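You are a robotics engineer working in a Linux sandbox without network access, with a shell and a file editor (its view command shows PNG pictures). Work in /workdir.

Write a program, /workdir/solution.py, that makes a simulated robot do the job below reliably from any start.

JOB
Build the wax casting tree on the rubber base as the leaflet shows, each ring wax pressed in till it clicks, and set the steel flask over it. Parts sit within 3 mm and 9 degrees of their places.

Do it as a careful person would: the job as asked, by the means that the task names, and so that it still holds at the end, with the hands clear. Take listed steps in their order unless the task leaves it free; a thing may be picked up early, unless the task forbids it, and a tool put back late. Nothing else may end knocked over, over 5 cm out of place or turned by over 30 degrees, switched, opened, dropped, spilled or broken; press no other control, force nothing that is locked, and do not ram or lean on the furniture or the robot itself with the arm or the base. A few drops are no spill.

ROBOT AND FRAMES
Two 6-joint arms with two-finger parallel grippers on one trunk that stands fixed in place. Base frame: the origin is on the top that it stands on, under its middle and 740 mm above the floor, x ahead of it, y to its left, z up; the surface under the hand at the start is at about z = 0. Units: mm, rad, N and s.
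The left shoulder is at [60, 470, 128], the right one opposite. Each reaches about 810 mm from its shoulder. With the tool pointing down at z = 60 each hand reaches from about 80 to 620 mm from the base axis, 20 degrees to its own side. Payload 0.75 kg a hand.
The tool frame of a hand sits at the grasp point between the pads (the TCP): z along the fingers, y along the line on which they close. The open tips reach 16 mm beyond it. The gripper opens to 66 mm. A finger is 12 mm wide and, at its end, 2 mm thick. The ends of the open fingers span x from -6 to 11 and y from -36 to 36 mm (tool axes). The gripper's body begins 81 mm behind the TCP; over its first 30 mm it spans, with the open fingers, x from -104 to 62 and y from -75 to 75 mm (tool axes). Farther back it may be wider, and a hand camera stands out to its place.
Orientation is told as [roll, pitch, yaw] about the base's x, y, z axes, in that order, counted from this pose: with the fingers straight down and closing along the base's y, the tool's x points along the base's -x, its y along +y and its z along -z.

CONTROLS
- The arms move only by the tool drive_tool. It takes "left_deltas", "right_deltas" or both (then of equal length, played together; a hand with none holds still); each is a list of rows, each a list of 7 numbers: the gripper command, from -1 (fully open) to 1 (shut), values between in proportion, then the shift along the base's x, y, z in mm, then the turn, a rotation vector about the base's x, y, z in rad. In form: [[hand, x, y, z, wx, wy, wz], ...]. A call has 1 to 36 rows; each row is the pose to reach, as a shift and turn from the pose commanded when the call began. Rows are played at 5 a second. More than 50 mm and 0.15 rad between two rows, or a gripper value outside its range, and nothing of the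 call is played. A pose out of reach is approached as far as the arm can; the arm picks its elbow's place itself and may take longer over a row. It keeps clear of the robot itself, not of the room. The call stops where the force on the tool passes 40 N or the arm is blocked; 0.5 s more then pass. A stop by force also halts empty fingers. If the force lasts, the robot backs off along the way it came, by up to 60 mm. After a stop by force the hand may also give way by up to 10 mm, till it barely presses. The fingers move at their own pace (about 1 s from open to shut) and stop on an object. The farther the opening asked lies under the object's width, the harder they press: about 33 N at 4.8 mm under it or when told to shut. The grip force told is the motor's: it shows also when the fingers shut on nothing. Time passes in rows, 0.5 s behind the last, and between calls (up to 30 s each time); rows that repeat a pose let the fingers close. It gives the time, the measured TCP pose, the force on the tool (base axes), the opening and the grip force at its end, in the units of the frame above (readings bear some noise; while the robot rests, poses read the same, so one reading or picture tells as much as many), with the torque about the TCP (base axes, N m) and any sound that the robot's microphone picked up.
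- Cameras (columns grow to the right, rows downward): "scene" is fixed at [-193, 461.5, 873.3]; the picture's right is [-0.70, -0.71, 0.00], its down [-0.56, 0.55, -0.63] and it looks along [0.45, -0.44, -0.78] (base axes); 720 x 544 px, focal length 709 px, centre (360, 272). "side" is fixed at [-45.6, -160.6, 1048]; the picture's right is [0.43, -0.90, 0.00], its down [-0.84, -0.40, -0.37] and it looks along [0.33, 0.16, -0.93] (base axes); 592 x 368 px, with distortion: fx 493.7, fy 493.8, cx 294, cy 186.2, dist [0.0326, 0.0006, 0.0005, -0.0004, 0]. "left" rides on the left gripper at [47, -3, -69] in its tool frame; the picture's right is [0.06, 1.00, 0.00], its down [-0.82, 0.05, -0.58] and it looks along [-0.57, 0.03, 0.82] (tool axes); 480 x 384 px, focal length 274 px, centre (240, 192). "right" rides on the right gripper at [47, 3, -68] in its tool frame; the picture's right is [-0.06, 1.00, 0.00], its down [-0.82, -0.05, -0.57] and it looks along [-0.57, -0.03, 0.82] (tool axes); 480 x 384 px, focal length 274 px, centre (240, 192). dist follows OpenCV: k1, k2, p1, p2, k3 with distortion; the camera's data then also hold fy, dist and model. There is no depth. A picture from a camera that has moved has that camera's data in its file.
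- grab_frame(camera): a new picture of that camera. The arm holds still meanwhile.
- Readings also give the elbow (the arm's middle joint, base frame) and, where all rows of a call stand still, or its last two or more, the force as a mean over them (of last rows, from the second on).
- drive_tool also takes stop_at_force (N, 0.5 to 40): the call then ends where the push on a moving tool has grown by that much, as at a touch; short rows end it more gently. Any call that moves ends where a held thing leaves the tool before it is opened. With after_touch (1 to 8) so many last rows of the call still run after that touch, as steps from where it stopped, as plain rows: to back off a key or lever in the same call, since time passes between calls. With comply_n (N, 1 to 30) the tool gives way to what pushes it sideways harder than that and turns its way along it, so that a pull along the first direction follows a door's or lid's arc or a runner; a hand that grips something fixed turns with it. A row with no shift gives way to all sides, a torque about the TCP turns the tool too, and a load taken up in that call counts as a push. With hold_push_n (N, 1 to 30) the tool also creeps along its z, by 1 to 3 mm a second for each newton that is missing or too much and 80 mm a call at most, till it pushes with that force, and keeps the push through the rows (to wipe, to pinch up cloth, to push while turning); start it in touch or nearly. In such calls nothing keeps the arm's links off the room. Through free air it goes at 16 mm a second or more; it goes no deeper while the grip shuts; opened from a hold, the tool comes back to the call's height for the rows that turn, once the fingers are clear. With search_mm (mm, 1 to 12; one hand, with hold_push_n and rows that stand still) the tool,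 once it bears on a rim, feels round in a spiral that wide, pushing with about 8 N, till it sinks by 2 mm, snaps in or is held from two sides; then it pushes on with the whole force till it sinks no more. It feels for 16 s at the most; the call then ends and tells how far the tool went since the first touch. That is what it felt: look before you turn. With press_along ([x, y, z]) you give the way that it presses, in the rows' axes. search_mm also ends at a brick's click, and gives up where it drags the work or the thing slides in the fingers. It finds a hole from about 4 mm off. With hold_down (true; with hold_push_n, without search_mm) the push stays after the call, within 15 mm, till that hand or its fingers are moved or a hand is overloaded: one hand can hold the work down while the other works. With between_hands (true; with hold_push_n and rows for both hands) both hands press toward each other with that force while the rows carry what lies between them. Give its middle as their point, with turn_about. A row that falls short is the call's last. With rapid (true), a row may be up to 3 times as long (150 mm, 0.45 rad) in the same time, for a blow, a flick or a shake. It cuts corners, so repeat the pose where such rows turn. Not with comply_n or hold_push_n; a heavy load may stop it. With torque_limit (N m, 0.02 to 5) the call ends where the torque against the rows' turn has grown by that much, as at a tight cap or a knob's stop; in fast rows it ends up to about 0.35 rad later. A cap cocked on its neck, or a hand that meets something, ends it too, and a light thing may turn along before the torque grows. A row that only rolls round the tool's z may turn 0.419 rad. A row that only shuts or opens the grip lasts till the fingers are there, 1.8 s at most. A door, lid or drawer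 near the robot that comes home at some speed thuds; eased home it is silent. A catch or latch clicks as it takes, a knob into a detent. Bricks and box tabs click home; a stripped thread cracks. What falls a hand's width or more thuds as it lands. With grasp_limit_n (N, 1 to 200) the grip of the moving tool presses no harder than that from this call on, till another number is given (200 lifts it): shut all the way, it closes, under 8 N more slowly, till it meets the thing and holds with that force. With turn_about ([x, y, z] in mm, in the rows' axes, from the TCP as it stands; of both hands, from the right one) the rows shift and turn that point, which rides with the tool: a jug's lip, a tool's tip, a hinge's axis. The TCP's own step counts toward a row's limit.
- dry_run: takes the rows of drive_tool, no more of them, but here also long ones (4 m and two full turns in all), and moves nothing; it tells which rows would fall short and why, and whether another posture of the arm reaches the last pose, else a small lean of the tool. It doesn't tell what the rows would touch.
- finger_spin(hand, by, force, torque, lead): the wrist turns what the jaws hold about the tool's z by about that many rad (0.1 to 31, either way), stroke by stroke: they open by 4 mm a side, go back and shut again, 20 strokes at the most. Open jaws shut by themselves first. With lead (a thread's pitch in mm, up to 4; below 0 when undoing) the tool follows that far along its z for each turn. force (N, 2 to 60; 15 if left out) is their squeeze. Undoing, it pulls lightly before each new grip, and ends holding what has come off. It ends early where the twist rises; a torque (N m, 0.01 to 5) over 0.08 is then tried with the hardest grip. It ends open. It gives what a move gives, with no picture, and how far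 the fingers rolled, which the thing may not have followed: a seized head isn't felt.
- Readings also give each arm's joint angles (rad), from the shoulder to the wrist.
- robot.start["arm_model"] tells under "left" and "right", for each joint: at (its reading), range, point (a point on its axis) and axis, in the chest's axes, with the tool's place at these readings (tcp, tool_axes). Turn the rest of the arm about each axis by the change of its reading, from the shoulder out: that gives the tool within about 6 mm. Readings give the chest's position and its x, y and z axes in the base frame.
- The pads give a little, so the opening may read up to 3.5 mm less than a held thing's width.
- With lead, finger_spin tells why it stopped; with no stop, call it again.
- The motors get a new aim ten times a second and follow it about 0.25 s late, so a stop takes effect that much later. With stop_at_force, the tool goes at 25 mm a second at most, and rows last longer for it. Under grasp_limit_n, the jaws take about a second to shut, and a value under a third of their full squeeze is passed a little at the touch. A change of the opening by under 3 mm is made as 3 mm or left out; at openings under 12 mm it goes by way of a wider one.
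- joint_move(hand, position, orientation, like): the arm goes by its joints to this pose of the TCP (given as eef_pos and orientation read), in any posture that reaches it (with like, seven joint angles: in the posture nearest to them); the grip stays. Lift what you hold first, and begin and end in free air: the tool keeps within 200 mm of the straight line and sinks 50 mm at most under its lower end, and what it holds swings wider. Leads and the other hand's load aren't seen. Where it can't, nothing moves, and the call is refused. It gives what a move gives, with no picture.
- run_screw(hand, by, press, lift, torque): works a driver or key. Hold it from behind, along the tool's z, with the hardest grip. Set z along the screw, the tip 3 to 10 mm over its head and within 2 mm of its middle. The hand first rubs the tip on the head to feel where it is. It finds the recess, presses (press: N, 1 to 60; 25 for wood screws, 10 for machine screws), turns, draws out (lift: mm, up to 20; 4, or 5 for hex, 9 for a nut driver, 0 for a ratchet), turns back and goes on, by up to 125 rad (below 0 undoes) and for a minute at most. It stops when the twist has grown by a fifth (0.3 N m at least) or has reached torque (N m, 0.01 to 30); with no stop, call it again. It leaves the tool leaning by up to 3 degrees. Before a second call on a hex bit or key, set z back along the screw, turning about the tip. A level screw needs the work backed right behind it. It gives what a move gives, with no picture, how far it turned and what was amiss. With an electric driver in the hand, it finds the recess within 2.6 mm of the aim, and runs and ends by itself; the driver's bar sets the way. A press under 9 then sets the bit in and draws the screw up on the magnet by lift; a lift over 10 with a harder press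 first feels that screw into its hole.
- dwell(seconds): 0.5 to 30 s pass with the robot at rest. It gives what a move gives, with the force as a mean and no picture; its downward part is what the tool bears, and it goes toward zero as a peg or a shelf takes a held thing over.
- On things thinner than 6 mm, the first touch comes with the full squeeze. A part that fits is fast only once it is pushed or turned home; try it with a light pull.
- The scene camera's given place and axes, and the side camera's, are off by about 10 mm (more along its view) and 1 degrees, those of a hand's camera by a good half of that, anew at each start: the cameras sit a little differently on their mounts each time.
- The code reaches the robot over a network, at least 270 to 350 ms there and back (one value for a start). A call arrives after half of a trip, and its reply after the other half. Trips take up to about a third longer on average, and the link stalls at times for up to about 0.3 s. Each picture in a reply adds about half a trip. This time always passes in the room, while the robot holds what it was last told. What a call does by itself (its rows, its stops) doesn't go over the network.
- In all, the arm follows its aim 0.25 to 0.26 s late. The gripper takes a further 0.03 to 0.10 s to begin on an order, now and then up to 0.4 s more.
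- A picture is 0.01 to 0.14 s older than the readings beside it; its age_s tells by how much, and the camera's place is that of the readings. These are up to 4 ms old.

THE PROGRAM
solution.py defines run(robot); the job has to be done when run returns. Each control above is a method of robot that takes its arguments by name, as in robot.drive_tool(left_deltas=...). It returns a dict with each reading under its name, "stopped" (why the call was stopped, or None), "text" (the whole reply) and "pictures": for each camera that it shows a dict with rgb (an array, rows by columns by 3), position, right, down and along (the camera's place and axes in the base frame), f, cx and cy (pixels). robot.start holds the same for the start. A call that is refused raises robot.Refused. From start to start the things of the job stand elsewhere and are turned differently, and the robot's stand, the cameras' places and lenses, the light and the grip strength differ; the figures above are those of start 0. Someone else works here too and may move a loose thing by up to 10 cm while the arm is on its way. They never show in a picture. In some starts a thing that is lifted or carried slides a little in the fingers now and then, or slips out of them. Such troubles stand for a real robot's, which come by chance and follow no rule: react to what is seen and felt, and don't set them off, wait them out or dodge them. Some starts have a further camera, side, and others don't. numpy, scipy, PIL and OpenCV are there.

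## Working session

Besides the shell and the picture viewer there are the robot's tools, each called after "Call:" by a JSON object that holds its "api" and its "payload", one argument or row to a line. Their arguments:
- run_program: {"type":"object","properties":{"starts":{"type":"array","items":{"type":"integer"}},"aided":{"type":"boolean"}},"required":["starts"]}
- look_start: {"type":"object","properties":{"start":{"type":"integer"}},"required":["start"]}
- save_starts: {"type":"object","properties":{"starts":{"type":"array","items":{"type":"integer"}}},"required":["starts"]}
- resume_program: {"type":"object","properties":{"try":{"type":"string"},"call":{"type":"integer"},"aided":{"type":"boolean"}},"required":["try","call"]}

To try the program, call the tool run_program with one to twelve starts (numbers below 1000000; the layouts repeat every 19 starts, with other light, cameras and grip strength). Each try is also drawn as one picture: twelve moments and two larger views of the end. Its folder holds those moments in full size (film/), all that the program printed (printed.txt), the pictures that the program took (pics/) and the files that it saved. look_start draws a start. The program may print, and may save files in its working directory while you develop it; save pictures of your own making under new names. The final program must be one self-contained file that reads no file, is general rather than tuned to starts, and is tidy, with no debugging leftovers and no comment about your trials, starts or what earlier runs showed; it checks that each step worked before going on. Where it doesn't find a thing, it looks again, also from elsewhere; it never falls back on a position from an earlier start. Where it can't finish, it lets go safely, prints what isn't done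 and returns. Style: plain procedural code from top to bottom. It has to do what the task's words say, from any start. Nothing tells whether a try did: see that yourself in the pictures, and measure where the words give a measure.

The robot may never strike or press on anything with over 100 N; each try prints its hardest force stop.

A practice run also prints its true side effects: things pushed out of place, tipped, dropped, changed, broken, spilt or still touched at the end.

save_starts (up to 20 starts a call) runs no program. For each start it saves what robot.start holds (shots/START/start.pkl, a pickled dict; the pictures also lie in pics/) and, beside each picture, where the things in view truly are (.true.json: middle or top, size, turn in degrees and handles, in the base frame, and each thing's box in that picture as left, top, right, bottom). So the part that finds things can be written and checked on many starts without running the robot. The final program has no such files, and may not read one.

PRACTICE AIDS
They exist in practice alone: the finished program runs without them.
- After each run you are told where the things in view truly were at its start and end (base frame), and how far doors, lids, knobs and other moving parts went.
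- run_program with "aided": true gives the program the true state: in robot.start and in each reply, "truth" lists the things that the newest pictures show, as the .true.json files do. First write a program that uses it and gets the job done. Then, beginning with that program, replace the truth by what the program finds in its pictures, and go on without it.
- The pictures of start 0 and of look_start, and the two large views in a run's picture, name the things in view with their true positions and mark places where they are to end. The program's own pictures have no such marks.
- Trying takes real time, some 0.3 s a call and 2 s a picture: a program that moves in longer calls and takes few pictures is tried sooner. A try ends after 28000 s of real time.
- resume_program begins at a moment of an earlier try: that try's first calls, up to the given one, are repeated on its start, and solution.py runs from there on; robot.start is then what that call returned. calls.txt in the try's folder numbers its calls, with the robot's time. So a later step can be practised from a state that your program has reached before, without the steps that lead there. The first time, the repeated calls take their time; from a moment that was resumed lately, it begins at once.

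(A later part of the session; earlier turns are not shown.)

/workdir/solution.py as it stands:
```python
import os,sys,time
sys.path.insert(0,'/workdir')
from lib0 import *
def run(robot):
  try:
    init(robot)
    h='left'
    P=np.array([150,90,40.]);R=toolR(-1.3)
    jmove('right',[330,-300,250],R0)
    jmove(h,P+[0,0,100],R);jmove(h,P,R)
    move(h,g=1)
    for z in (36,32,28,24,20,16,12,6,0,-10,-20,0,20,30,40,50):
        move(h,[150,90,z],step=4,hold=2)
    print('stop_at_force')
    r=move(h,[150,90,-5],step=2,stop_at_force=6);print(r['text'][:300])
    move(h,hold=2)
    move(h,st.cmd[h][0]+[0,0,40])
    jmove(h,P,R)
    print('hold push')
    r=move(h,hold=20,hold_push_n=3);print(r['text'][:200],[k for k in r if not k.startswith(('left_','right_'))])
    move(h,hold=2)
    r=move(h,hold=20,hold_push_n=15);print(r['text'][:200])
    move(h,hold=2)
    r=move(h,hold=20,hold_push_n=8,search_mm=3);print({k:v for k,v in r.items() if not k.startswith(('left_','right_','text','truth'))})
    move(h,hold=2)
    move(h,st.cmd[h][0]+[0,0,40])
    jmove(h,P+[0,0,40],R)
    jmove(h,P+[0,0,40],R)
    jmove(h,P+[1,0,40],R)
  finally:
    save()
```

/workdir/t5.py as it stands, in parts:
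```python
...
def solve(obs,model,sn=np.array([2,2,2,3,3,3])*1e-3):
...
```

```bash
cd /workdir
mkdir -p src && cat > src/p1.py <<'E'
"""Builds the wax casting tree on the rubber base and sets the flask over it.

Each part has a 3D model whose outline is fitted to the hand cameras' pictures.
A survey of the table finds the parts and calibrates both arms. Then the parts
are fetched in the leaflet's order, lined up by sight, seated and checked.
Units are mm, rad and N. Poses are 4 x 4 matrices in the base frame. A hand's
frame has the tool's axes and its origin midway between the fingertips.
"""
from types import SimpleNamespace as Record

import cv2
import numpy as np
from scipy.spatial import cKDTree
from scipy.spatial.transform import Rotation

PI = np.pi
UP = np.array([0., 0., 1.])
world = Record(robot=None, arms=[], things=[], base=None)


class Trouble(Exception):
    """A step did not work as planned."""


# ---------------------------------------------------------------- poses

def pose(R=np.eye(3), p=(0, 0, 0)):
    T = np.eye(4)
    T[:3, :3], T[:3, 3] = R, p
    return T


def turn(x=0., y=0., z=0.):
    return pose(cv2.Rodrigues(np.array([x, y, z], float))[0])


def shift(x=0., y=0., z=0.):
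    return pose(p=(x, y, z))


def inv(T):
    return pose(T[:3, :3].T, -T[:3, 3] @ T[:3, :3])


def apply(T, points):
    return np.asarray(points) @ T[:3, :3].T + T[:3, 3]


def nudge(T, d):
    """T shifted by d[:3] and turned about its own origin by d[3:6]."""
    return pose(turn(*d[3:6])[:3, :3] @ T[:3, :3], T[:3, 3] + d[:3])


def diff(A, B):
    """The nudge that takes B to A."""
    return np.r_[A[:3, 3] - B[:3, 3], Rotation.from_matrix(A[:3, :3] @ B[:3, :3].T).as_rotvec()]


def norm(v):
    return np.linalg.norm(v, axis=-1)


def apart(A, B):
    return norm(A[:2, 3] - B[:2, 3])


def yaw_of(T):
    return np.arctan2(T[1, 0], T[0, 0])


def on_table(x, y, yaw=0.):
    return shift(x, y) @ turn(z=yaw)


def trust(sigmas, frame=np.eye(4)):
    """Information matrix of a pose with these uncertainties along the frame's axes."""
    A = np.kron(np.eye(2), frame[:3, :3])
    return A @ np.diag(np.asarray(sigmas, float) ** -2) @ A.T


# ---------------------------------------------------------------- shapes

def subdivide(rows, step):
    out = []
    for a, b in zip(rows, rows[1:]):
        n = max(1, int(np.ceil(norm(b - a).max() / step)))
        out += [a + (b - a) * k / n for k in range(n)]
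    return np.array(out + [rows[-1]])


def loft(loops, step=7):
    """Outward-facing quads that join a series of closed loops."""
    G = np.asarray(loops, float)
    G = subdivide(subdivide(np.concatenate([G, G[:, :1]], 1), step).swapaxes(0, 1), step)
    Q = np.stack([G[:-1, :-1], G[1:, :-1], G[1:, 1:], G[:-1, 1:]], 2).reshape(-1, 4, 3)
    volume = (np.cross(Q[:, 2] - Q[:, 0], Q[:, 3] - Q[:, 1]) * Q.mean(1)).sum()
    return Q if volume > 0 else Q[:, ::-1]


def lathe(profile, sides=24):
    """A profile of (radius, z) spun about z; four sides give a square bar."""
    a = (np.arange(sides) + .5) * 2 * PI / sides
    k = 2 ** .5 if sides == 4 else 1 + (PI / sides) ** 2 / 5
    return loft([np.c_[r * k * np.cos(a), r * k * np.sin(a), np.full(sides, z)] for r, z in profile])


def stack(sections, step=7):
    """A solid through rectangles given as (x0, x1, y0, y1, z)."""
    L = [np.array([[a, c, z], [b, c, z], [b, d, z], [a, d, z]], float) for a, b, c, d, z in sections]
    return loft([L[0] * 0 + L[0].mean(0)] + L + [L[-1] * 0 + L[-1].mean(0)], step)


def box(x0, x1, y0, y1, z0, z1):
    return stack([(x0, x1, y0, y1, z0), (x0, x1, y0, y1, z1)])


def tube(r0, r1, z0, z1, bevel=0.):
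    b = max(bevel, .01)
    return [(r0, z0), (r1 - b, z0), (r1, z0 + b), (r1, z1 - b), (r1 - b, z1), (r0, z1), (r0, z0)]


def mesh(*solids):
    """Faces of the solids, and points along their convex edges with both faces' normals."""
    normals, edges = [], []
    for Q in solids:
        N = np.cross(Q[:, 2] - Q[:, 0], Q[:, 3] - Q[:, 1])
        N /= norm(N)[:, None]
        normals.append(N)
        A, B = Q.reshape(-1, 3), np.roll(Q, -1, 1).reshape(-1, 3)
        real = norm(B - A) > 1e-6
        A, B, N = A[real], B[real], np.repeat(N, 4, 0)[real]
        i, j = cKDTree(A + B).query_pairs(1e-5, output_type='ndarray').T
        convex = (np.cross(N[i], N[j]) * (B - A)[i]).sum(1) > .01 * norm(B - A)[i]
        for a, b, n1, n2 in zip(A[i[convex]], B[i[convex]], N[i[convex]], N[j[convex]]):
            n = int(np.ceil(norm(b - a) / 1.5))
            edges += [(a + (b - a) * (k + .5) / n, (b - a) / n, n1, n2) for k in range(n)]
    quads = np.concatenate(solids)
    corners = quads.reshape(-1, 3)
    cloud = corners[np.unique((corners / 2.5).round(), axis=0, return_index=True)[1]]
    low, high = corners.min(0), corners.max(0)
    return Record(quads=quads, normals=np.concatenate(normals), centres=quads.mean(1), edges=np.array(edges),
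                  cloud=cloud, middle=(low + high) / 2, radius=norm(corners - (low + high) / 2).max())


def ring_mesh(inner, outer, *head):
    """A ring in the xz plane about its origin, with its stem along -z."""
    band = apply(turn(x=PI / 2), lathe(tube(inner, outer, -3.85, 3.85, .65), 40))
    stem = lathe([(0, -STEM_TIP), (1.5, -STEM_TIP), (2, 2.5 - STEM_TIP), (2, -COLLAR), (3.6, -COLLAR),
                  (3.6, -11.7), (2.6, -11.7), (2.6, -10.2), (0, -10.2)], 16)
    return mesh(band, stem, *head)


def runner_mesh():
    branch = [box(7.5, 23.3, -2.9, 2.9, .8, 5.95),
              lathe([(0, 0), (5.12, 0), (5.12, 11.95), (0, 11.95)]) + [BRANCH, 0, 0]]
    return mesh(lathe(tube(4.3, 8.27, 0, 11.95, .55), 4),
                *[apply(quarter, solid) for solid in branch for quarter in QUARTERS])


QUARTERS = [turn(z=k * PI / 2) for k in range(4)]
BRANCH = 27.5      # from a runner's middle to its sockets
COLLAR = 14.0      # from a ring's middle to the collar that seats on a socket
STEM_TIP = 21.0    # from a ring's middle to the end of its stem
FINGER = [(-4.9, 4.9, 0, 1.9, 0), (-28.6, 17.8, 6.6, 30.6, -65), (-32, 25, 7.8, 31, -77), (-32, 25, 9, 31, -96)]
SHAPES = dict(
    base=mesh(lathe([(0, 0), (52.4, 0), (52.4, 15.8), (51.7, 16.5), (48, 16.5), (47, 5), (14, 5), (10, 22),
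                     (0, 22)], 64)),
    rod=mesh(box(-4, 4, -4, 4, 0, 76)),
    runner=runner_mesh(),
    spacer=mesh(lathe(tube(6, 8.9, 0, 34, .2), 32)),
    blue=ring_mesh(8.4, 10.8),
    green=ring_mesh(8.6, 10.6, box(-6.5, 6.5, -4.9, 4.9, 8.7, 12)),
    purple=ring_mesh(8.6, 10.6, lathe([(0, 8.3), (4.6, 8.3), (7, 10.5), (7, 13), (4.7, 14.8), (0, 14.8)])),
    flask=mesh(lathe(tube(43.5, 45, 0, 120), 64)),
    rack=mesh(box(-15.7, 15.7, -110, 110, 0, 16.3)),
    block=mesh(box(-19.7, 19.7, -24.7, 24.7, 0, 23.7)),
    leaflet=mesh(stack([(0, 193, -210, 210, 0), (134, 136, -210, 210, 265)], 14)),
    post=mesh(lathe([(0, 0), (52, 0), (52, 45), (40, 75), (28, 110), (28, 400), (0, 400)])),
    pedestal=mesh(lathe([(0, 0), (108, 0), (108, 12), (70, 14), (65, 130), (0, 130)])),
    finger=mesh(stack(FINGER)),
    thumb=mesh(stack([(a, b, -d, -c, z) for a, b, c, d, z in FINGER])))

# The ways that each kind of thing rests: its pose over a spot of the table,
# and the turn about the vertical after which it looks the same (0: any turn).
RESTS = dict(
    base=dict(upright=(shift(), 0)),
    rod=dict(racked=(shift(z=4), PI / 2), lying=(shift(0, 38, 4) @ turn(x=PI / 2), PI)),
    runner=dict(upright=(shift(), PI / 2), inverted=(shift(z=12) @ turn(x=PI), PI / 2)),
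    spacer=dict(upright=(shift(), 0), lying=(shift(0, 17, 9) @ turn(x=PI / 2), PI)),
    blue=dict(racked=(shift(z=16 + COLLAR), PI), lying=(shift(z=4) @ turn(x=PI / 2), 2 * PI)),
    green=dict(lying=(shift(z=4.5) @ turn(x=1.52), 2 * PI)),
    purple=dict(lying=(shift(z=5.4) @ turn(x=1.43), 2 * PI)))
KINDS = dict(black=['base'], red=['rod', 'spacer'], orange=['runner'], yellow=['runner'],
             blue=['blue'], green=['green'], purple=['purple'])


def new_thing(kind, colour, T, rest=None):
    """A thing's pose T counts from its owner: the table (None), the base or an arm."""
    return Record(kind=kind, colour=colour, shape=SHAPES[kind], T=T, rest=rest, owner=None)


def place(thing):
    return thing.T if thing.owner is None else thing.owner.T @ thing.T


def put(thing, T, owner):
    thing.T, thing.owner = (T if owner is None else inv(owner.T) @ T), owner


def all_but(*things):
    return [t for t in world.things if not any(t is u for u in things)]


def tree():
    return [world.base] + [t for t in world.things if t.owner is world.base]


E
cat > src/p2.py <<'E'
# ---------------------------------------------------------------- pictures

HUES = dict(red=(-20, 10), orange=(10, 24), wood=(24, 39), yellow=(39, 60), green=(110, 165),
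            blue=(205, 245), purple=(255, 305))


def colour_cast(rgb):
    pixels = rgb[::4, ::4].reshape(-1, 3).astype(float)
    grey = pixels[(pixels.min(1) > 60) & (np.ptp(pixels, axis=1) < .3 * pixels.max(1))]
    return np.median(grey / grey.mean(1, keepdims=True), 0) if len(grey) else np.ones(3)


def develop(pic):
    """Adds brightness, colour and a soft mask for each colour of thing to a picture."""
    image = (pic.rgb / pic.arm.cast).astype(np.float32)
    ycc = cv2.cvtColor(image, cv2.COLOR_RGB2YCrCb)
    pic.luma, pic.chroma = ycc[..., 0].copy(), ycc[..., 1:].copy()
    hue, sat, value = cv2.split(cv2.cvtColor(cv2.GaussianBlur(image, (0, 0), .7), cv2.COLOR_RGB2HSV))
    hue = (hue + 30) % 360 - 30
    vivid = np.clip((sat * value - 4) / (value * .2 + 4) - .5, 0, 1)
    pic.masks = {name: vivid * ((hue > a) & (hue <= b)) for name, (a, b) in HUES.items()}
    pic.masks['black'] = (1 - vivid) * np.clip((88 - pic.luma) / 16, 0, 1)
    return pic


def project(pic, points):
    P = (points - pic.T[:3, 3]) @ pic.T[:3, :3]
    return P[..., :2] / np.maximum(P[..., 2:], 1) * pic.f + pic.centre


def ray(pic, pixel):
    return pic.T[:3, :3] @ np.r_[(pixel - pic.centre) / pic.f, 1]


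def ground(pic, pixel, z):
    """The point at height z that a pixel shows."""
    way = ray(pic, pixel)
    return pic.T[:3, 3] + way * (z - pic.T[2, 3]) / min(way[2], -.05)


def in_view(pic, pixels, border=4):
    return ((pixels > border) & (pixels < np.array(pic.rgb.shape[1::-1]) - 1 - border)).all(-1)


def sample(image, pixels, mode=cv2.INTER_LINEAR):
    return cv2.remap(image, pixels.astype(np.float32), None, mode, borderMode=cv2.BORDER_REPLICATE)


def fingers(pic):
    return [(SHAPES['finger'], pic.hand @ shift(y=pic.opening / 2), 'black'),
            (SHAPES['thumb'], pic.hand @ shift(y=-pic.opening / 2), 'black')]


def render(pic, items):
    """A picture of the (shape, pose, colour) items in which a pixel holds its item's number."""
    labels = np.zeros(pic.rgb.shape[:2], np.uint8)
    faces, numbers = [], []
    for k, (shape, T, _) in enumerate(items):
        eye = apply(inv(T), pic.T[:3, 3])
        quads = apply(T, shape.quads[(shape.normals * (shape.centres - eye)).sum(1) < 0])
        faces.append(quads[((quads - pic.T[:3, 3]) @ pic.T[:3, 2]).min(1) > 4])
        numbers += [k + 1] * len(faces[-1])
    faces = np.concatenate(faces)
    corners = (project(pic, faces) * 16).round().astype(np.int32)
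    for k in np.argsort(-norm(faces.mean(1) - pic.T[:3, 3])):
        cv2.fillConvexPoly(labels, corners[k], numbers[k], 8, 4)
    return labels


def neighbours(pic, group):
    """The fingers, and the other things that may overlap the group in the picture."""
    def cone(thing):
        way = apply(place(thing), thing.shape.middle) - pic.T[:3, 3]
        return way / norm(way), np.arcsin(min(1, thing.shape.radius / norm(way)))
    cones = [cone(t) for t in group]
    items = fingers(pic)
    for thing in all_but(*group):
        way, width = cone(thing)
        if thing.colour and any(way @ w > np.cos(width + a) for w, a in cones):
            items.append((thing.shape, place(thing), thing.colour))
    return items


def outline(pic, items, k, labels):
    """Points of item k's visible outline, with outward normals and lengths in the picture."""
    shape, T, colour = items[k]
    point, along, n1, n2 = shape.edges.swapaxes(0, 1)
    view = point - apply(inv(T), pic.T[:3, 3])
    side = (n1 * view).sum(1)
    rim = (point[:, 2] > 119.995) & (norm(point[:, :2]) > 44.5) & (colour == 'steel')
    keep = (side * (n2 * view).sum(1) < 0) | rim
    keep[keep] = in_view(pic, project(pic, apply(T, point[keep])))
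    points = apply(T, point[keep])
    if not keep.any():
        return points, np.zeros((0, 2)), np.zeros(0)
    pixels = project(pic, points)
    step = project(pic, apply(T, (point + along)[keep])) - pixels
    length = norm(step) + 1e-9
    normal = step[:, ::-1] * [1, -1] * (np.sign(side[keep]) / length)[:, None]
    seen = sample(labels, pixels[:, None] + normal[:, None] * np.array([[-.7], [2], [3.5]]), cv2.INTER_NEAREST)
    alike = np.array([False] + [c == colour for _, _, c in items])
    good = (seen[:, 0] == k + 1) & (rim[keep] | ~alike[seen[:, 1:]].any(1))
    return points[good], normal[good], np.minimum(length[good], 6)


def find_edges(pic, colour, pixels, normal, reach):
    """Where along each normal this colour ends, and whether such an edge shows."""
    s = np.arange(-reach - 3, reach + 3.1, .5)
    lines = pixels[:, None] + normal[:, None] * s[:, None]
    luma = sample(pic.luma, lines)
    slope = luma[:, 8:-4] - luma[:, 4:-8]
    if colour == 'steel':
        slope, weight = abs(slope), .5
    elif colour == 'black':
        weight = .3 * sample(pic.masks[colour], lines)[:, 2:-10]
    else:
        mask = sample(pic.masks[colour], lines)
        chroma = sample(pic.chroma, lines) * (100 / (cv2.GaussianBlur(luma, (0, 1), 2.2) + 15))[..., None] ** .3
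        slope = np.hypot(norm(chroma[:, 8:-4] - chroma[:, 4:-8]), .3 * slope)
        weight = np.maximum(mask[:, 2:-10], mask[:, 4:-8]) * (1 - .9 * mask[:, 11:-1])
    s = s[7:-7]
    a, b, c = slope[:, :-2], slope[:, 1:-1], slope[:, 2:]
    merit = (slope * weight)[:, 1:-1] * np.exp(-.5 * (s / reach) ** 2) * ((b >= a) & (b > c))
    best = np.arange(len(pixels)), merit.argmax(1)
    offset = s[best[1]] + np.clip(.25 * (a - c)[best] / np.minimum((a - 2 * b + c)[best], -1e-6), -.5, .5)
    return pixels + normal * offset[:, None], merit[best] > 1.5


def slide_onto(pic, items, count, reach):
    """The picture shift that lays the first items best on their colours."""
    labels = render(pic, items)
    x, y, w, h = cv2.boundingRect(((labels > 0) & (labels <= count)).astype(np.uint8))
    if w == 0:
        return np.zeros(2)
    clear = render(pic, fingers(pic)) == 0
    grid = np.arange(-reach, reach + 1)
    merit = -.02 * (grid[:, None] ** 2 + grid ** 2)
    for colour in {c for _, _, c in items[:count]} - {'steel'}:
        own = np.isin(labels[y:y + h, x:x + w], [k + 1 for k in range(count) if items[k][2] == colour])
        mask = np.pad((pic.masks[colour] - .4) * clear, reach)[y:y + h + 2 * reach, x:x + w + 2 * reach]
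        merit = merit + cv2.matchTemplate(mask, own.astype(np.float32), cv2.TM_CCORR)
    return np.array(cv2.minMaxLoc(merit)[3], float) - reach


def fit(pic, group, prior, slide=0, reaches=(6, 4, 2), anchor=None):
    """Fits things that move as one to a picture, giving a new pose of the first of them.

    prior tells how well the anchor (by default the present pose) is known.
    The score is the share of the visible outline that lies on edges.
    """
    T = place(group[0])
    anchor = T if anchor is None else anchor
    members = [(t.shape, inv(T) @ place(t), t.colour) for t in group]
    others = neighbours(pic, group)
    result = Record(T=T, score=0., length=0., info=np.zeros((6, 6)))
    if slide:
        middle = apply(T, group[0].shape.middle)
        pixel = project(pic, middle)
        moved = slide_onto(pic, [(s, T @ G, c) for s, G, c in members] + others, len(group), slide)
        J = (project(pic, middle + np.eye(3)) - pixel).T
        T = shift(*np.linalg.solve(J.T @ J + prior[:3, :3] * .01, J.T @ moved)) @ T
    for reach in reaches:
        items = [(s, T @ G, c) for s, G, c in members] + others
        labels = render(pic, items)
        rows = []
        for k, thing in enumerate(group):
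            points, normal, length = outline(pic, items, k, labels)
            if len(points):
                rows.append((apply(inv(T), points), normal, length,
                             *find_edges(pic, thing.colour, project(pic, points), normal, reach)))
        if not rows:
            return result
        local, normal, length, edge, found = (np.concatenate(column) for column in zip(*rows))
        for _ in range(4):
            points = apply(T, local)
            P = apply(inv(pic.T), points)
            miss = ((edge - project(pic, points)) * normal).sum(1)
            slope = (np.c_[normal, -(normal * P[:, :2]).sum(1) / P[:, 2]] * pic.f / P[:, 2:]) @ pic.T[:3, :3].T
            J = np.c_[slope, np.cross(points - T[:3, 3], slope)]
            weight = found * length / 8 / (1 + (miss / (.3 + reach / 3)) ** 2) ** 2
            info = J.T @ (J * weight[:, None])
            T = nudge(T, np.linalg.solve(info + prior, J.T @ (weight * miss) - prior @ diff(T, anchor)))
        result = Record(T=T, score=length @ (found & (abs(miss) < 1.2)) / length.sum(), length=length.sum(), info=info)
    return result


def recognise(pic, colour, blob, slack):
    """The resting thing that best explains a blob of colour, or None."""
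    pixel = np.argwhere(blob).mean(0)[::-1]
    guesses = []
    for kind in KINDS[colour]:
        for rest, (lie, period) in RESTS[kind].items():
            shape, tried = SHAPES[kind], []
            for yaw in np.arange(0, period, PI / 10) if period else [0]:
                T = turn(z=yaw) @ lie
                middle = apply(T, shape.middle)
                T = shift(*(ground(pic, pixel, middle[2]) - middle)) @ T
                drawn = cv2.findNonZero(render(pic, [(shape, T, colour)]))
                if drawn is None or not .3 < blob.sum() / len(drawn) < 2.5:
                    continue
                centre = drawn[:, 0].mean(0)
                moved = np.clip((drawn[:, 0] + pixel - centre).round().astype(int), 0, np.array(blob.shape[::-1]) - 1)
                common = blob[moved[:, 1], moved[:, 0]].sum()
                T = shift(*(ground(pic, pixel, middle[2]) - ground(pic, centre, middle[2]))) @ T
                tried.append((common / (len(drawn) + blob.sum() - common), new_thing(kind, colour, T, rest)))
            guesses += sorted(tried, key=lambda g: -g[0])[:3 if period > PI else 1]
    best = None
    for overlap, thing in guesses:
        if overlap > max(.4, max(g[0] for g in guesses) - .2):
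            thing.fit = fit(pic, [thing], trust([10, 10, slack, slack / 250, slack / 250, .3]), reaches=(6, 4, 3, 2))
            thing.T = thing.fit.T
            drawn = render(pic, [(thing.shape, thing.T, colour)] + neighbours(pic, [thing])) == 1
            thing.merit = (thing.fit.score + (drawn & blob).sum() / (drawn | blob).sum()) / 2
            if thing.merit > (best.merit if best else .62):
                best = thing
    return best


def detect(pic, colour, slack=2.):
    """The things of a colour that rest in full view, apart from the known ones."""
    known = [(t.shape, place(t), t.colour) for t in world.things if t.colour == colour or t.kind == 'leaflet']
    labels = render(pic, fingers(pic) + known)
    hidden = cv2.dilate(np.isin(labels, (1, 2)).astype(np.uint8), np.ones((5, 5))) > 0
    hidden[[0, -1]] = hidden[:, [0, -1]] = True
    taken = cv2.dilate((labels > 2).astype(np.uint8), np.ones((7, 7))) > 0
    mask = (pic.masks[colour] > .5).astype(np.uint8)
    mask = cv2.morphologyEx(mask, cv2.MORPH_OPEN if colour == 'black' else cv2.MORPH_CLOSE, np.ones((3, 3)))
    count, blobs, stats, centres = cv2.connectedComponentsWithStats(mask)
    found = []
    for k in range(1, count):
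        x, y, _ = ground(pic, centres[k], 5)
        if stats[k, 4] > 40 and -120 < x < 680 and abs(y) < 600 and norm([x, y, 0] - pic.T[:3, 3]) < 560:
            blob = blobs == k
            if hidden[blob].sum() < .3 * stats[k, 4] ** .5 and taken[blob].mean() < .5:
                found.append(recognise(pic, colour, blob, slack))
    return [thing for thing in found if thing]


E
cat > src/p3.py <<'E'
# ---------------------------------------------------------------- arms

UPPER_ARM, FOREARM, TOOL_LENGTH = np.array([59.5, 0, 300]), 300., 199.75
JOINT_LOW = np.array([-3., -1.7, .42, -2.9, .25, -2.95])
JOINT_HIGH = np.array([3., 1.19, 3., 2.9, 2.15, 2.95])
TIPS = shift(4, 0, 15)
DOWN = turn(y=PI)


def camera_pose(shot):
    u, _, v = np.linalg.svd(np.c_[shot['right'], shot['down'], shot['along']])
    return pose(u @ v, shot['position'])


def tool_reading(name, reply):
    return pose(Rotation.from_euler('xyz', reply[name + '_orientation']).as_matrix(), reply[name + '_eef_pos']) @ DOWN


def new_arm(name, start):
    """errors holds 6 joint offsets, 4 joint sags per N m, and a nudge of the hand on the wrist."""
    read = tool_reading(name, start)
    shot = start['pictures'].get(name) or world.robot.grab_frame(camera=name)['pictures'][name]
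    camera = inv(read) @ camera_pose(shot)
    shoulder = np.add(start['arm_model'][name]['point'][1], start['chest position'])
    arm = Record(name=name, shoulder=shoulder, side=np.sign(shoulder[1]), errors=np.zeros(16), cast=np.ones(3),
                 told_camera=camera, camera=inv(TIPS) @ camera, aim=read, aim_known=False, grip=-1.)
    take_readings(arm, start)
    return arm


def joints(arm, tool):
    """Joint angles for a tool pose, with the elbow up; a pose out of reach gives a straight arm."""
    wrist = apply(tool, [0, 0, -TOOL_LENGTH]) - arm.shoulder
    upper, crook = norm(UPPER_ARM), np.arctan2(UPPER_ARM[0], UPPER_ARM[2])
    bend = np.arccos(np.clip((wrist @ wrist - upper ** 2 - FOREARM ** 2) / (2 * upper * FOREARM), -1, 1))
    lean = np.arctan2(norm(wrist[:2]), wrist[2]) - np.arctan2(FOREARM * np.sin(bend), upper + FOREARM * np.cos(bend))
    waist = np.arctan2(wrist[1], wrist[0])
    M = turn(y=-lean - bend) @ turn(z=-waist) @ tool
    return np.array([waist, lean - crook, bend + crook, np.arctan2(M[1, 2], M[0, 2]),
                     np.arccos(np.clip(M[2, 2], -1, 1)), np.arctan2(M[2, 1], -M[2, 0])])


def chain(arm, q):
    """A point on each joint's axis, the axes, and the tool's pose."""
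    frames = [shift(*arm.shoulder) @ turn(z=q[0])]
    for link in (turn(y=q[1]), shift(*UPPER_ARM) @ turn(y=q[2]), shift(z=FOREARM) @ turn(z=q[3]),
                 turn(y=q[4]), turn(z=q[5])):
        frames.append(frames[-1] @ link)
    frames = np.array(frames)
    return frames[:, :3, 3], frames[range(6), :3, [2, 1, 1, 2, 1, 2]], frames[5] @ shift(z=TOOL_LENGTH)


def jacobian(arm, q, point):
    origins, axes, _ = chain(arm, q)
    return np.r_[np.cross(axes, point - origins).T, axes.T]


def error_terms(arm, q):
    """How the joint offsets and the sag under the arm's own weight add to the joint angles."""
    origins, axes, tool = chain(arm, q)
    torque = np.zeros(6)
    for n, mass, centre in ((2, .8, .3 * origins[1] + .7 * origins[2]), (3, .75, .4 * origins[2] + .6 * origins[3]),
                            (6, .85, apply(tool, [-12, 0, -115]))):
        torque[:n] += np.cross(axes[:n], centre - origins[:n])[:, 2] * -.00981 * mass
    return np.c_[np.eye(6), np.diag(torque)[:, 1:5]]


def true_hand(arm, read):
    q = joints(arm, read)
    return chain(arm, q + error_terms(arm, q) @ arm.errors[:10])[2] @ nudge(TIPS, arm.errors[10:])


def joints_for(arm, hand):
    """The joint readings at which the hand truly has this pose."""
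    q = joints(arm, hand @ inv(nudge(TIPS, arm.errors[10:])))
    return q - error_terms(arm, q) @ arm.errors[:10]


def joint_room(arm, hand):
    q = joints(arm, hand @ inv(TIPS)) - arm.errors[:6]
    return min((q - JOINT_LOW).min(), (JOINT_HIGH - q).min())


def take_readings(arm, reply):
    arm.reply, arm.read, arm.opening = reply, tool_reading(arm.name, reply), reply[arm.name + '_opening']
    arm.T = true_hand(arm, arm.read)


def drive(arm, aims, **options):
    """Plays tool poses as rows, and tells whether all of them ran."""
    for first in range(0, len(aims), 36):
        part = aims[first:first + 36]
        rows = [[arm.grip, *diff(aim, arm.aim).tolist()] for aim in part]
        reply = world.robot.drive_tool(**{arm.name + '_deltas': rows}, **options)
        take_readings(arm, reply)
        arm.aim = part[-1]
        if reply['stopped'] or 'hold_push_n' in options:
            arm.aim, arm.aim_known = arm.read, False
        if reply['stopped']:
            return False
    return True


def pin_aim(arm):
    """Rows count from the commanded pose; an absolute move in free air makes that known again."""
    if not arm.aim_known:
        angles = Rotation.from_matrix((arm.aim @ DOWN)[:3, :3]).as_euler('xyz')
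        try:
            take_readings(arm, world.robot.joint_move(hand=arm.name, position=arm.aim[:3, 3].tolist(),
                                                      orientation=angles.tolist(),
                                                      like=arm.reply[arm.name + '_joint angles']))
            arm.aim_known = True
        except world.robot.Refused:
            pass


def joint_rows(arm, stations, step=40.):
    """Tool poses from the present aim through these joint angles, at most step mm apart."""
    aims, q = [], joints(arm, arm.aim)
    for goal in stations:
        goal = np.clip(goal, JOINT_LOW - .025, JOINT_HIGH + .025)
        for n in range(1, 200):
            way = [chain(arm, q + (goal - q) * k / n)[2] for k in range(n + 1)]
            if all(norm(d[:3]) < step and norm(d[3:]) < .145 for d in map(diff, way[1:], way)):
                break
        aims, q = aims + way[1:], goal
    return aims


def set_opening(arm, opening, **options):
    arm.grip = float(np.clip(1 - opening / 33, -1, 1))
    drive(arm, [arm.aim] * 2, **options)


def look(arm):
    shot = world.robot.grab_frame(camera=arm.name)['pictures'][arm.name]
    pic = Record(arm=arm, rgb=shot['rgb'], f=shot['f'], centre=np.array([shot['cx'], shot['cy']]) - .5,
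                 read=camera_pose(shot) @ inv(arm.told_camera), opening=arm.opening)
    locate_camera(pic)
    arm.read, arm.T = pic.read, pic.hand
    return develop(pic)


def locate_camera(pic):
    pic.hand = true_hand(pic.arm, pic.read)
    pic.T = pic.hand @ pic.arm.camera


E
cat > src/p4.py <<'E'
# ---------------------------------------------------------------- survey

# Views of the table: bearing from the shoulder toward the table's middle, distance from
# the shoulder, height, and the hand's swivel, backward lean and sideways lean.
VIEWS = [(.2, 350, 250, 0, .15, 0), (.6, 400, 240, -.6, .3, -.15), (1., 430, 225, 0, .15, 0),
         (1.15, 440, 200, -1.2, .35, -.2), (1.3, 390, 230, .5, .3, .1), (1.75, 250, 240, 0, .45, 0),
         (1.2, 260, 240, -.5, .3, .25), (.8, 330, 200, 1., .4, .2), (.6, 230, 240, 0, .3, 0),
         (.1, 240, 240, .4, .5, -.2)]
PARKED = (.05, 280, 240, 0, 0, 0)
WANTED = {('base', 'black'): 1, ('rod', 'red'): 1, ('spacer', 'red'): 1, ('runner', 'orange'): 1,
          ('runner', 'yellow'): 1, ('blue', 'blue'): 4, ('green', 'green'): 4, ('purple', 'purple'): 1}


def view_pose(arm, bearing, distance, height, swivel, back, sideways):
    way = -arm.side
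    return (on_table(*arm.shoulder[:2], way * bearing) @ shift(distance, 0, height) @ turn(z=way * swivel)
            @ turn(way * sideways, back) @ DOWN)


def calibrate_camera(arm, pics):
    """Finds the camera's colour cast, and its place on the hand from the outline of the fingers."""
    arm.cast = np.median([colour_cast(pic.rgb[:len(pic.rgb) // 2]) for pic in pics], 0)
    found = []
    for pic in map(develop, pics):
        pair = [new_thing(kind, 'black', T) for kind, (_, T, _) in zip(('finger', 'thumb'), fingers(pic))]
        bare = Record(**{**vars(pic), 'opening': 1e3})
        result = fit(bare, pair, trust([5, 5, 5, .012, .012, .012], pic.hand), 40, (25, 18, 12, 8, 5, 3, 2))
        hand = result.T @ shift(y=-pic.opening / 2)
        found.append((result.score, diff(inv(hand) @ pic.T, arm.camera)))
    found.sort(key=lambda f: -f[0])
    arm.camera = nudge(arm.camera, np.median([d for _, d in found[:5]], 0))
    for pic in pics:
        locate_camera(pic)


def sightings(pics, slack):
    seen = []
    for pic in pics:
        for colour in KINDS:
            for thing in detect(pic, colour, slack):
                thing.pic, thing.in_camera = pic, inv(pic.T) @ thing.T
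                seen.append(thing)
    return seen


def group_sightings(seen, gate):
    """Lists of the sightings that show one and the same thing, the clearest first."""
    groups = []
    for thing in sorted(seen, key=lambda t: -t.merit):
        near = [(apart(g[0].T, thing.T), k) for k, g in enumerate(groups)
                if (g[0].kind, g[0].colour, g[0].rest) == (thing.kind, thing.colour, thing.rest)
                and not any(t.pic is thing.pic for t in g)]
        if near and min(near)[0] < gate:
            groups[min(near)[1]].append(thing)
        else:
            groups.append([thing])
    return sorted(groups, key=lambda g: -sum(t.merit - .6 for t in g))


def calibrate_arms(pics, groups):
    """Adjusts both arms' errors till all views agree on where things rest on the table."""
    sigma = np.r_[np.tile([.03] * 6 + [.004] * 4 + [1.2] * 3 + [.005] * 3, 2), [.002] * 6 * len(pics),
                  [100.] * 2 * len(groups)]
    spots = [np.mean([t.T[:2, 3] for t in g], 0) for g in groups]
    x = np.r_[world.arms[0].errors, world.arms[1].errors, np.zeros(len(sigma) - 32)]
    for softness in (1e5, 1e4, 1e3, 100, 20, 10, 10):
        A, b = np.diag(sigma ** -2), -x / sigma ** 2
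        for g, group in enumerate(groups):
            for thing in group:
                arm, lie = thing.pic.arm, RESTS[thing.kind][thing.rest][0]
                own = 16 * (arm is world.arms[1]) + np.arange(16)
                play = 32 + 6 * [p is thing.pic for p in pics].index(True) + np.arange(6)
                spot = 32 + 6 * len(pics) + 2 * g + np.arange(2)
                q = joints(arm, thing.pic.read)
                terms = error_terms(arm, q)
                hand = chain(arm, q + terms @ x[own[:10]] + x[play])[2] @ nudge(TIPS, x[own[10:]])
                T, R = hand @ arm.camera @ thing.in_camera, hand[:3, :3]
                miss = np.r_[T[:2, 3] - spots[g] - x[spot], T[2, 3] - lie[2, 3],
                             np.cross(UP, T[:3, :3] @ lie[2, :3])[:2]]
                by_joints = jacobian(arm, q, T[:3, 3])
                by_hand = np.block([[R, np.cross(R.T, T[:3, 3] - hand[:3, 3]).T], [0 * R, R]])
                J = np.c_[by_joints @ terms, by_hand, by_joints, -np.eye(6, 2)][:5]
                sight = np.r_[T[:3, 3] - thing.pic.T[:3, 3], 0, 0] * .2 / thing.shape.radius
                spread = np.linalg.inv(thing.fit.info + trust([30, 30, 30, .3, .3, .3]))[:5, :5]
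                W = np.linalg.inv(4 * spread + np.outer(sight, sight) + np.diag([.05, .05, .05, 1e-5, 1e-5]))
                W /= 1 + miss @ W @ miss / softness
                index = np.r_[own, play, spot]
                A[np.ix_(index, index)] += J.T @ W @ J
                b[index] -= J.T @ W @ miss
        x += np.linalg.solve(A, b)
    world.arms[0].errors, world.arms[1].errors = x[:16], x[16:32]
    for pic in pics:
        locate_camera(pic)


def settle(thing):
    """Sets a thing's pose flat on the table, the way that it rests."""
    lie = RESTS[thing.kind][thing.rest][0] if thing.rest else shift()
    spot = thing.T @ inv(lie)
    thing.T = on_table(*spot[:2, 3], yaw_of(spot)) @ lie


def sweep(pics, points, tangents, spots):
    """For each spot (x, y), how well an outline set down there lies on edges in all pictures."""
    total, count = np.zeros(len(spots)), np.zeros(len(spots))
    points = (points + np.c_[spots, np.zeros(len(spots))][:, None]).astype(np.float32)
    for pic in pics:
        shade = np.log(cv2.GaussianBlur(pic.luma, (0, 0), 1.2) + 20)
        slope = np.dstack([cv2.Sobel(shade, cv2.CV_32F, 1, 0), cv2.Sobel(shade, cv2.CV_32F, 0, 1)])
        doubled = (slope[..., 0] + 1j * slope[..., 1]) ** 2
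        doubled = cv2.GaussianBlur((doubled / (abs(doubled) + .02)).view(np.float32).reshape(slope.shape), (0, 0), 1.5)
        clear = cv2.erode((render(pic, fingers(pic)) == 0).astype(np.uint8), np.ones((13, 13)))
        pixels = project(pic, points)
        way = project(pic, points + tangents) - pixels
        angle = 2 * np.arctan2(way[..., 1], way[..., 0])
        edge = sample(doubled, pixels)
        shown = in_view(pic, pixels) & (sample(clear, pixels, cv2.INTER_NEAREST) > 0)
        total -= ((edge[..., 0] * np.cos(angle) + edge[..., 1] * np.sin(angle)) * shown).sum(1)
        count += shown.sum(1)
    return total / (count + points.shape[1])


def grid(x0, x1, y0, y1, step):
    return np.mgrid[x0:x1 + 1e-6:step, y0:y1 + 1e-6:step].reshape(2, -1).T


def find_leaflet(pics):
    s = np.linspace(0, 1, 12)[:, None]
    lines = [([0, -210, 0], [0, 210, 0]), ([0, 0, 0], [0, 210, 0]),
             ([0, -210, 0], [100, 0, 198]), ([0, 210, 0], [100, 0, 198])]
    points = np.concatenate([a + s * np.array(d) for a, d in lines])
    tangents = np.concatenate([np.tile(d / norm(d), (len(s), 1)) for _, d in lines])
    spots, found = grid(330, 600, -200, 200, 5), []
    for yaw in np.arange(-.2, .21, .02):
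        merit = sweep(pics, apply(turn(z=yaw), points), apply(turn(z=yaw), tangents), spots)
        found.append((merit.max(), *spots[merit.argmax()], yaw))
    return new_thing('leaflet', None, on_table(*max(found)[1:]))


def find_flask(pics, spots):
    """The flask's rim and the near half of its foot stand out as edges, though its colour does not."""
    a = np.arange(32) * PI / 16
    circle = np.c_[np.cos(a), np.sin(a), 0 * a]
    points = np.r_[44.5 * circle + 120 * UP, 45 * circle[::2]]
    solid = np.concatenate([apply(t.T, t.shape.cloud) for t in world.things if t.colour is None])
    spots = spots[cKDTree(solid[:, :2]).query(spots)[0] > 35]
    merit = sweep(pics, points, np.cross(UP, np.r_[circle, circle[::2]]), spots)
    return new_thing('flask', 'steel', on_table(*spots[merit.argmax()])) if merit.max() > .2 else None


def find_holders(pics):
    """The wooden racks and the rod's block, from a map of where the pictures show wood."""
    cells = np.dstack([*np.mgrid[0:600:2., -500:500:2.], np.full((300, 500), 16.)])
    votes, views = np.zeros((2, 300, 500))
    for pic in pics:
        pixels = project(pic, cells)
        shown = in_view(pic, pixels) & (sample(render(pic, fingers(pic)), pixels, cv2.INTER_NEAREST) == 0)
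        shown = shown * (1 - sample(pic.masks['blue'] + pic.masks['red'], pixels))
        if any(t.kind == 'flask' for t in world.things):
            flask = [(t.shape, t.T, t.colour) for t in world.things if t.kind == 'flask']
            shown *= sample(render(pic, flask), pixels, cv2.INTER_NEAREST) == 0
        votes, views = votes + shown * sample(pic.masks['wood'], pixels), views + shown
    wood = cv2.morphologyEx((votes > .6 * views + .1).astype(np.uint8), cv2.MORPH_CLOSE, np.ones((7, 7)))
    wood = cv2.morphologyEx(wood, cv2.MORPH_OPEN, np.ones((7, 7)))
    found = []
    for contour in cv2.findContours(wood, cv2.RETR_EXTERNAL, cv2.CHAIN_APPROX_NONE)[0]:
        (x, y), (a, b), angle = cv2.minAreaRect(cells[contour[:, 0, 1], contour[:, 0, 0], :2].astype(np.float32))
        kind = 'rack' if 150 < max(a, b) < 245 else 'block' if 38 < max(a, b) < 70 else None
        if kind and 24 < min(a, b) < 55:
            found.append(new_thing(kind, 'wood', on_table(x, y, np.radians(angle) + (a > b) * PI / 2)))
    return found


def missing():
    return {key: n - sum((t.kind, t.colour) == key for t in world.things) for key, n in WANTED.items()}


def adopt(groups):
    """Takes the best-seen things into the world, as far as such things are missing."""
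    for group in groups:
        thing = group[0]
        if missing()[thing.kind, thing.colour] and not any(
                t.colour == thing.colour and apart(place(t), thing.T) < 14 for t in world.things):
            thing.T[:2, 3] = np.median([t.T[:2, 3] for t in group], 0)
            world.things.append(new_thing(thing.kind, thing.colour, thing.T, thing.rest))
            settle(world.things[-1])


def understand(pics):
    """Calibrates cameras and arms on the first pictures, and maps the table."""
    for arm in world.arms:
        calibrate_camera(arm, [pic for pic in pics if pic.arm is arm])
    seen = sightings(pics, 12)
    for gate in (40, 14):
        groups = group_sightings([t for t in seen if gate < 20 or t.kind != 'blue'], gate)
        calibrate_arms(pics, [g for g in groups if len(g) > 1])
        for thing in seen:
            thing.T = thing.pic.T @ thing.in_camera
    world.things = [find_leaflet(pics), new_thing('post', None, shift(x=-5))]
    world.things += [new_thing('pedestal', None, shift(*arm.shoulder[:2])) for arm in world.arms]
    world.things += filter(None, [find_flask(pics, grid(-40, 600, -520, 520, 5))])
    world.things += find_holders(pics)
    groups = group_sightings(sightings(pics, 2), 12)
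    calibrate_arms(pics, [g for g in groups if len(g) > 1])
    adopt(groups)


E
cat > build.py <<'E'
import sys,glob
s=''.join(open(f).read() for f in sorted(glob.glob('/workdir/src/p*.py'))).rstrip()+'\n'
open('/workdir/sol.py','w').write(s)
for extra in sys.argv[1:]: s+='\n\n'+open(f'/workdir/src/{extra}.py').read()
open('/workdir/solution.py','w').write(s)
E
cat > src/surv.py <<'E'
def run(robot):
    import pickle
    world.robot=robot;world.arms=[new_arm(n,robot.start) for n in('left','right')]
    for arm in world.arms:
        pin_aim(arm);drive(arm,joint_rows(arm,[joints_for(arm,view_pose(arm,*PARKED))]))
    pics=[]
    for arm in world.arms:
        for v in VIEWS+[PARKED]:
            drive(arm,joint_rows(arm,[joints_for(arm,view_pose(arm,*v))]*2))
            if v is not PARKED: pics.append(look(arm))
    for p in pics: del p.luma,p.chroma,p.masks
    pickle.dump((world.arms,pics,robot.start['truth']),open('survey.pkl','wb'))
E
python3 build.py surv && python3 -c "
import time;t=time.time()
from sol import *
print(time.time()-t)
import pickle
st=pickle.load(open('shots/0/start.pkl','rb'));a=new_arm('right',st)
np.set_printoptions(precision=2,suppress=True)
for v in VIEWS+[PARKED]: T=view_pose(a,*v);print(T[:3,3],joints_for(a,T),joint_room(a,T).round(2))
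"
```

```text
0.7365865707397461
[ 403.02 -400.37  250.  ] [0.2  0.1  1.33 0.   1.86 0.  ] 0.29
[ 390.13 -244.04  240.  ] [0.57 0.44 0.91 0.04 2.13 0.59] 0.02
[ 292.33 -108.07  225.  ] [ 1.    0.4   0.99 -0.    1.91 -0.  ] 0.24
[239.73 -68.28 200.  ] [1.04 0.58 0.83 0.24 2.07 1.17] 0.08
[164.32 -94.11 230.  ] [ 1.33  0.37  1.05 -0.05  2.04 -0.49] 0.11
[  15.44 -223.9   240.  ] [ 1.75 -0.04  1.61  0.    2.03  0.  ] 0.12
[ 154.21 -227.57  240.  ] [ 0.94 -0.18  1.74  0.32  1.81  0.28] 0.34
[ 289.91 -233.17  200.  ] [ 0.92  0.19  1.44 -0.19  1.92 -0.9 ] 0.23
[ 249.83 -340.03  240.  ] [ 0.6  -0.2   1.74  0.    1.9   0.  ] 0.25
[ 298.8  -445.94  240.  ] [ 0.34 -0.09  1.7  -0.29  1.99 -0.22] 0.16
[ 339.65 -455.91  240.  ] [ 0.05 -0.25  1.75 -0.    1.64  0.  ] 0.51
```

```bash
cd /workdir && ls && wc -l src/*.py && cat build.py
```

```text
__pycache__
build.py
lib0.py
ls_truth.py
mont.py
pics
plot.py
runs
shots
sol.py
solution.py
src
start0
t1.py
t2.py
t3.py
t4.py
t5.py
t6.py
t7.py
t8.py
t9.py
vis0.py
  217 src/p1.py
  238 src/p2.py
  148 src/p3.py
  207 src/p4.py
   12 src/surv.py
  822 total
import sys,glob
s=''.join(open(f).read() for f in sorted(glob.glob('/workdir/src/p*.py'))).rstrip()+'\n'
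open('/workdir/sol.py','w').write(s)
for extra in sys.argv[1:]: s+='\n\n'+open(f'/workdir/src/{extra}.py').read()
open('/workdir/solution.py','w').write(s)
```

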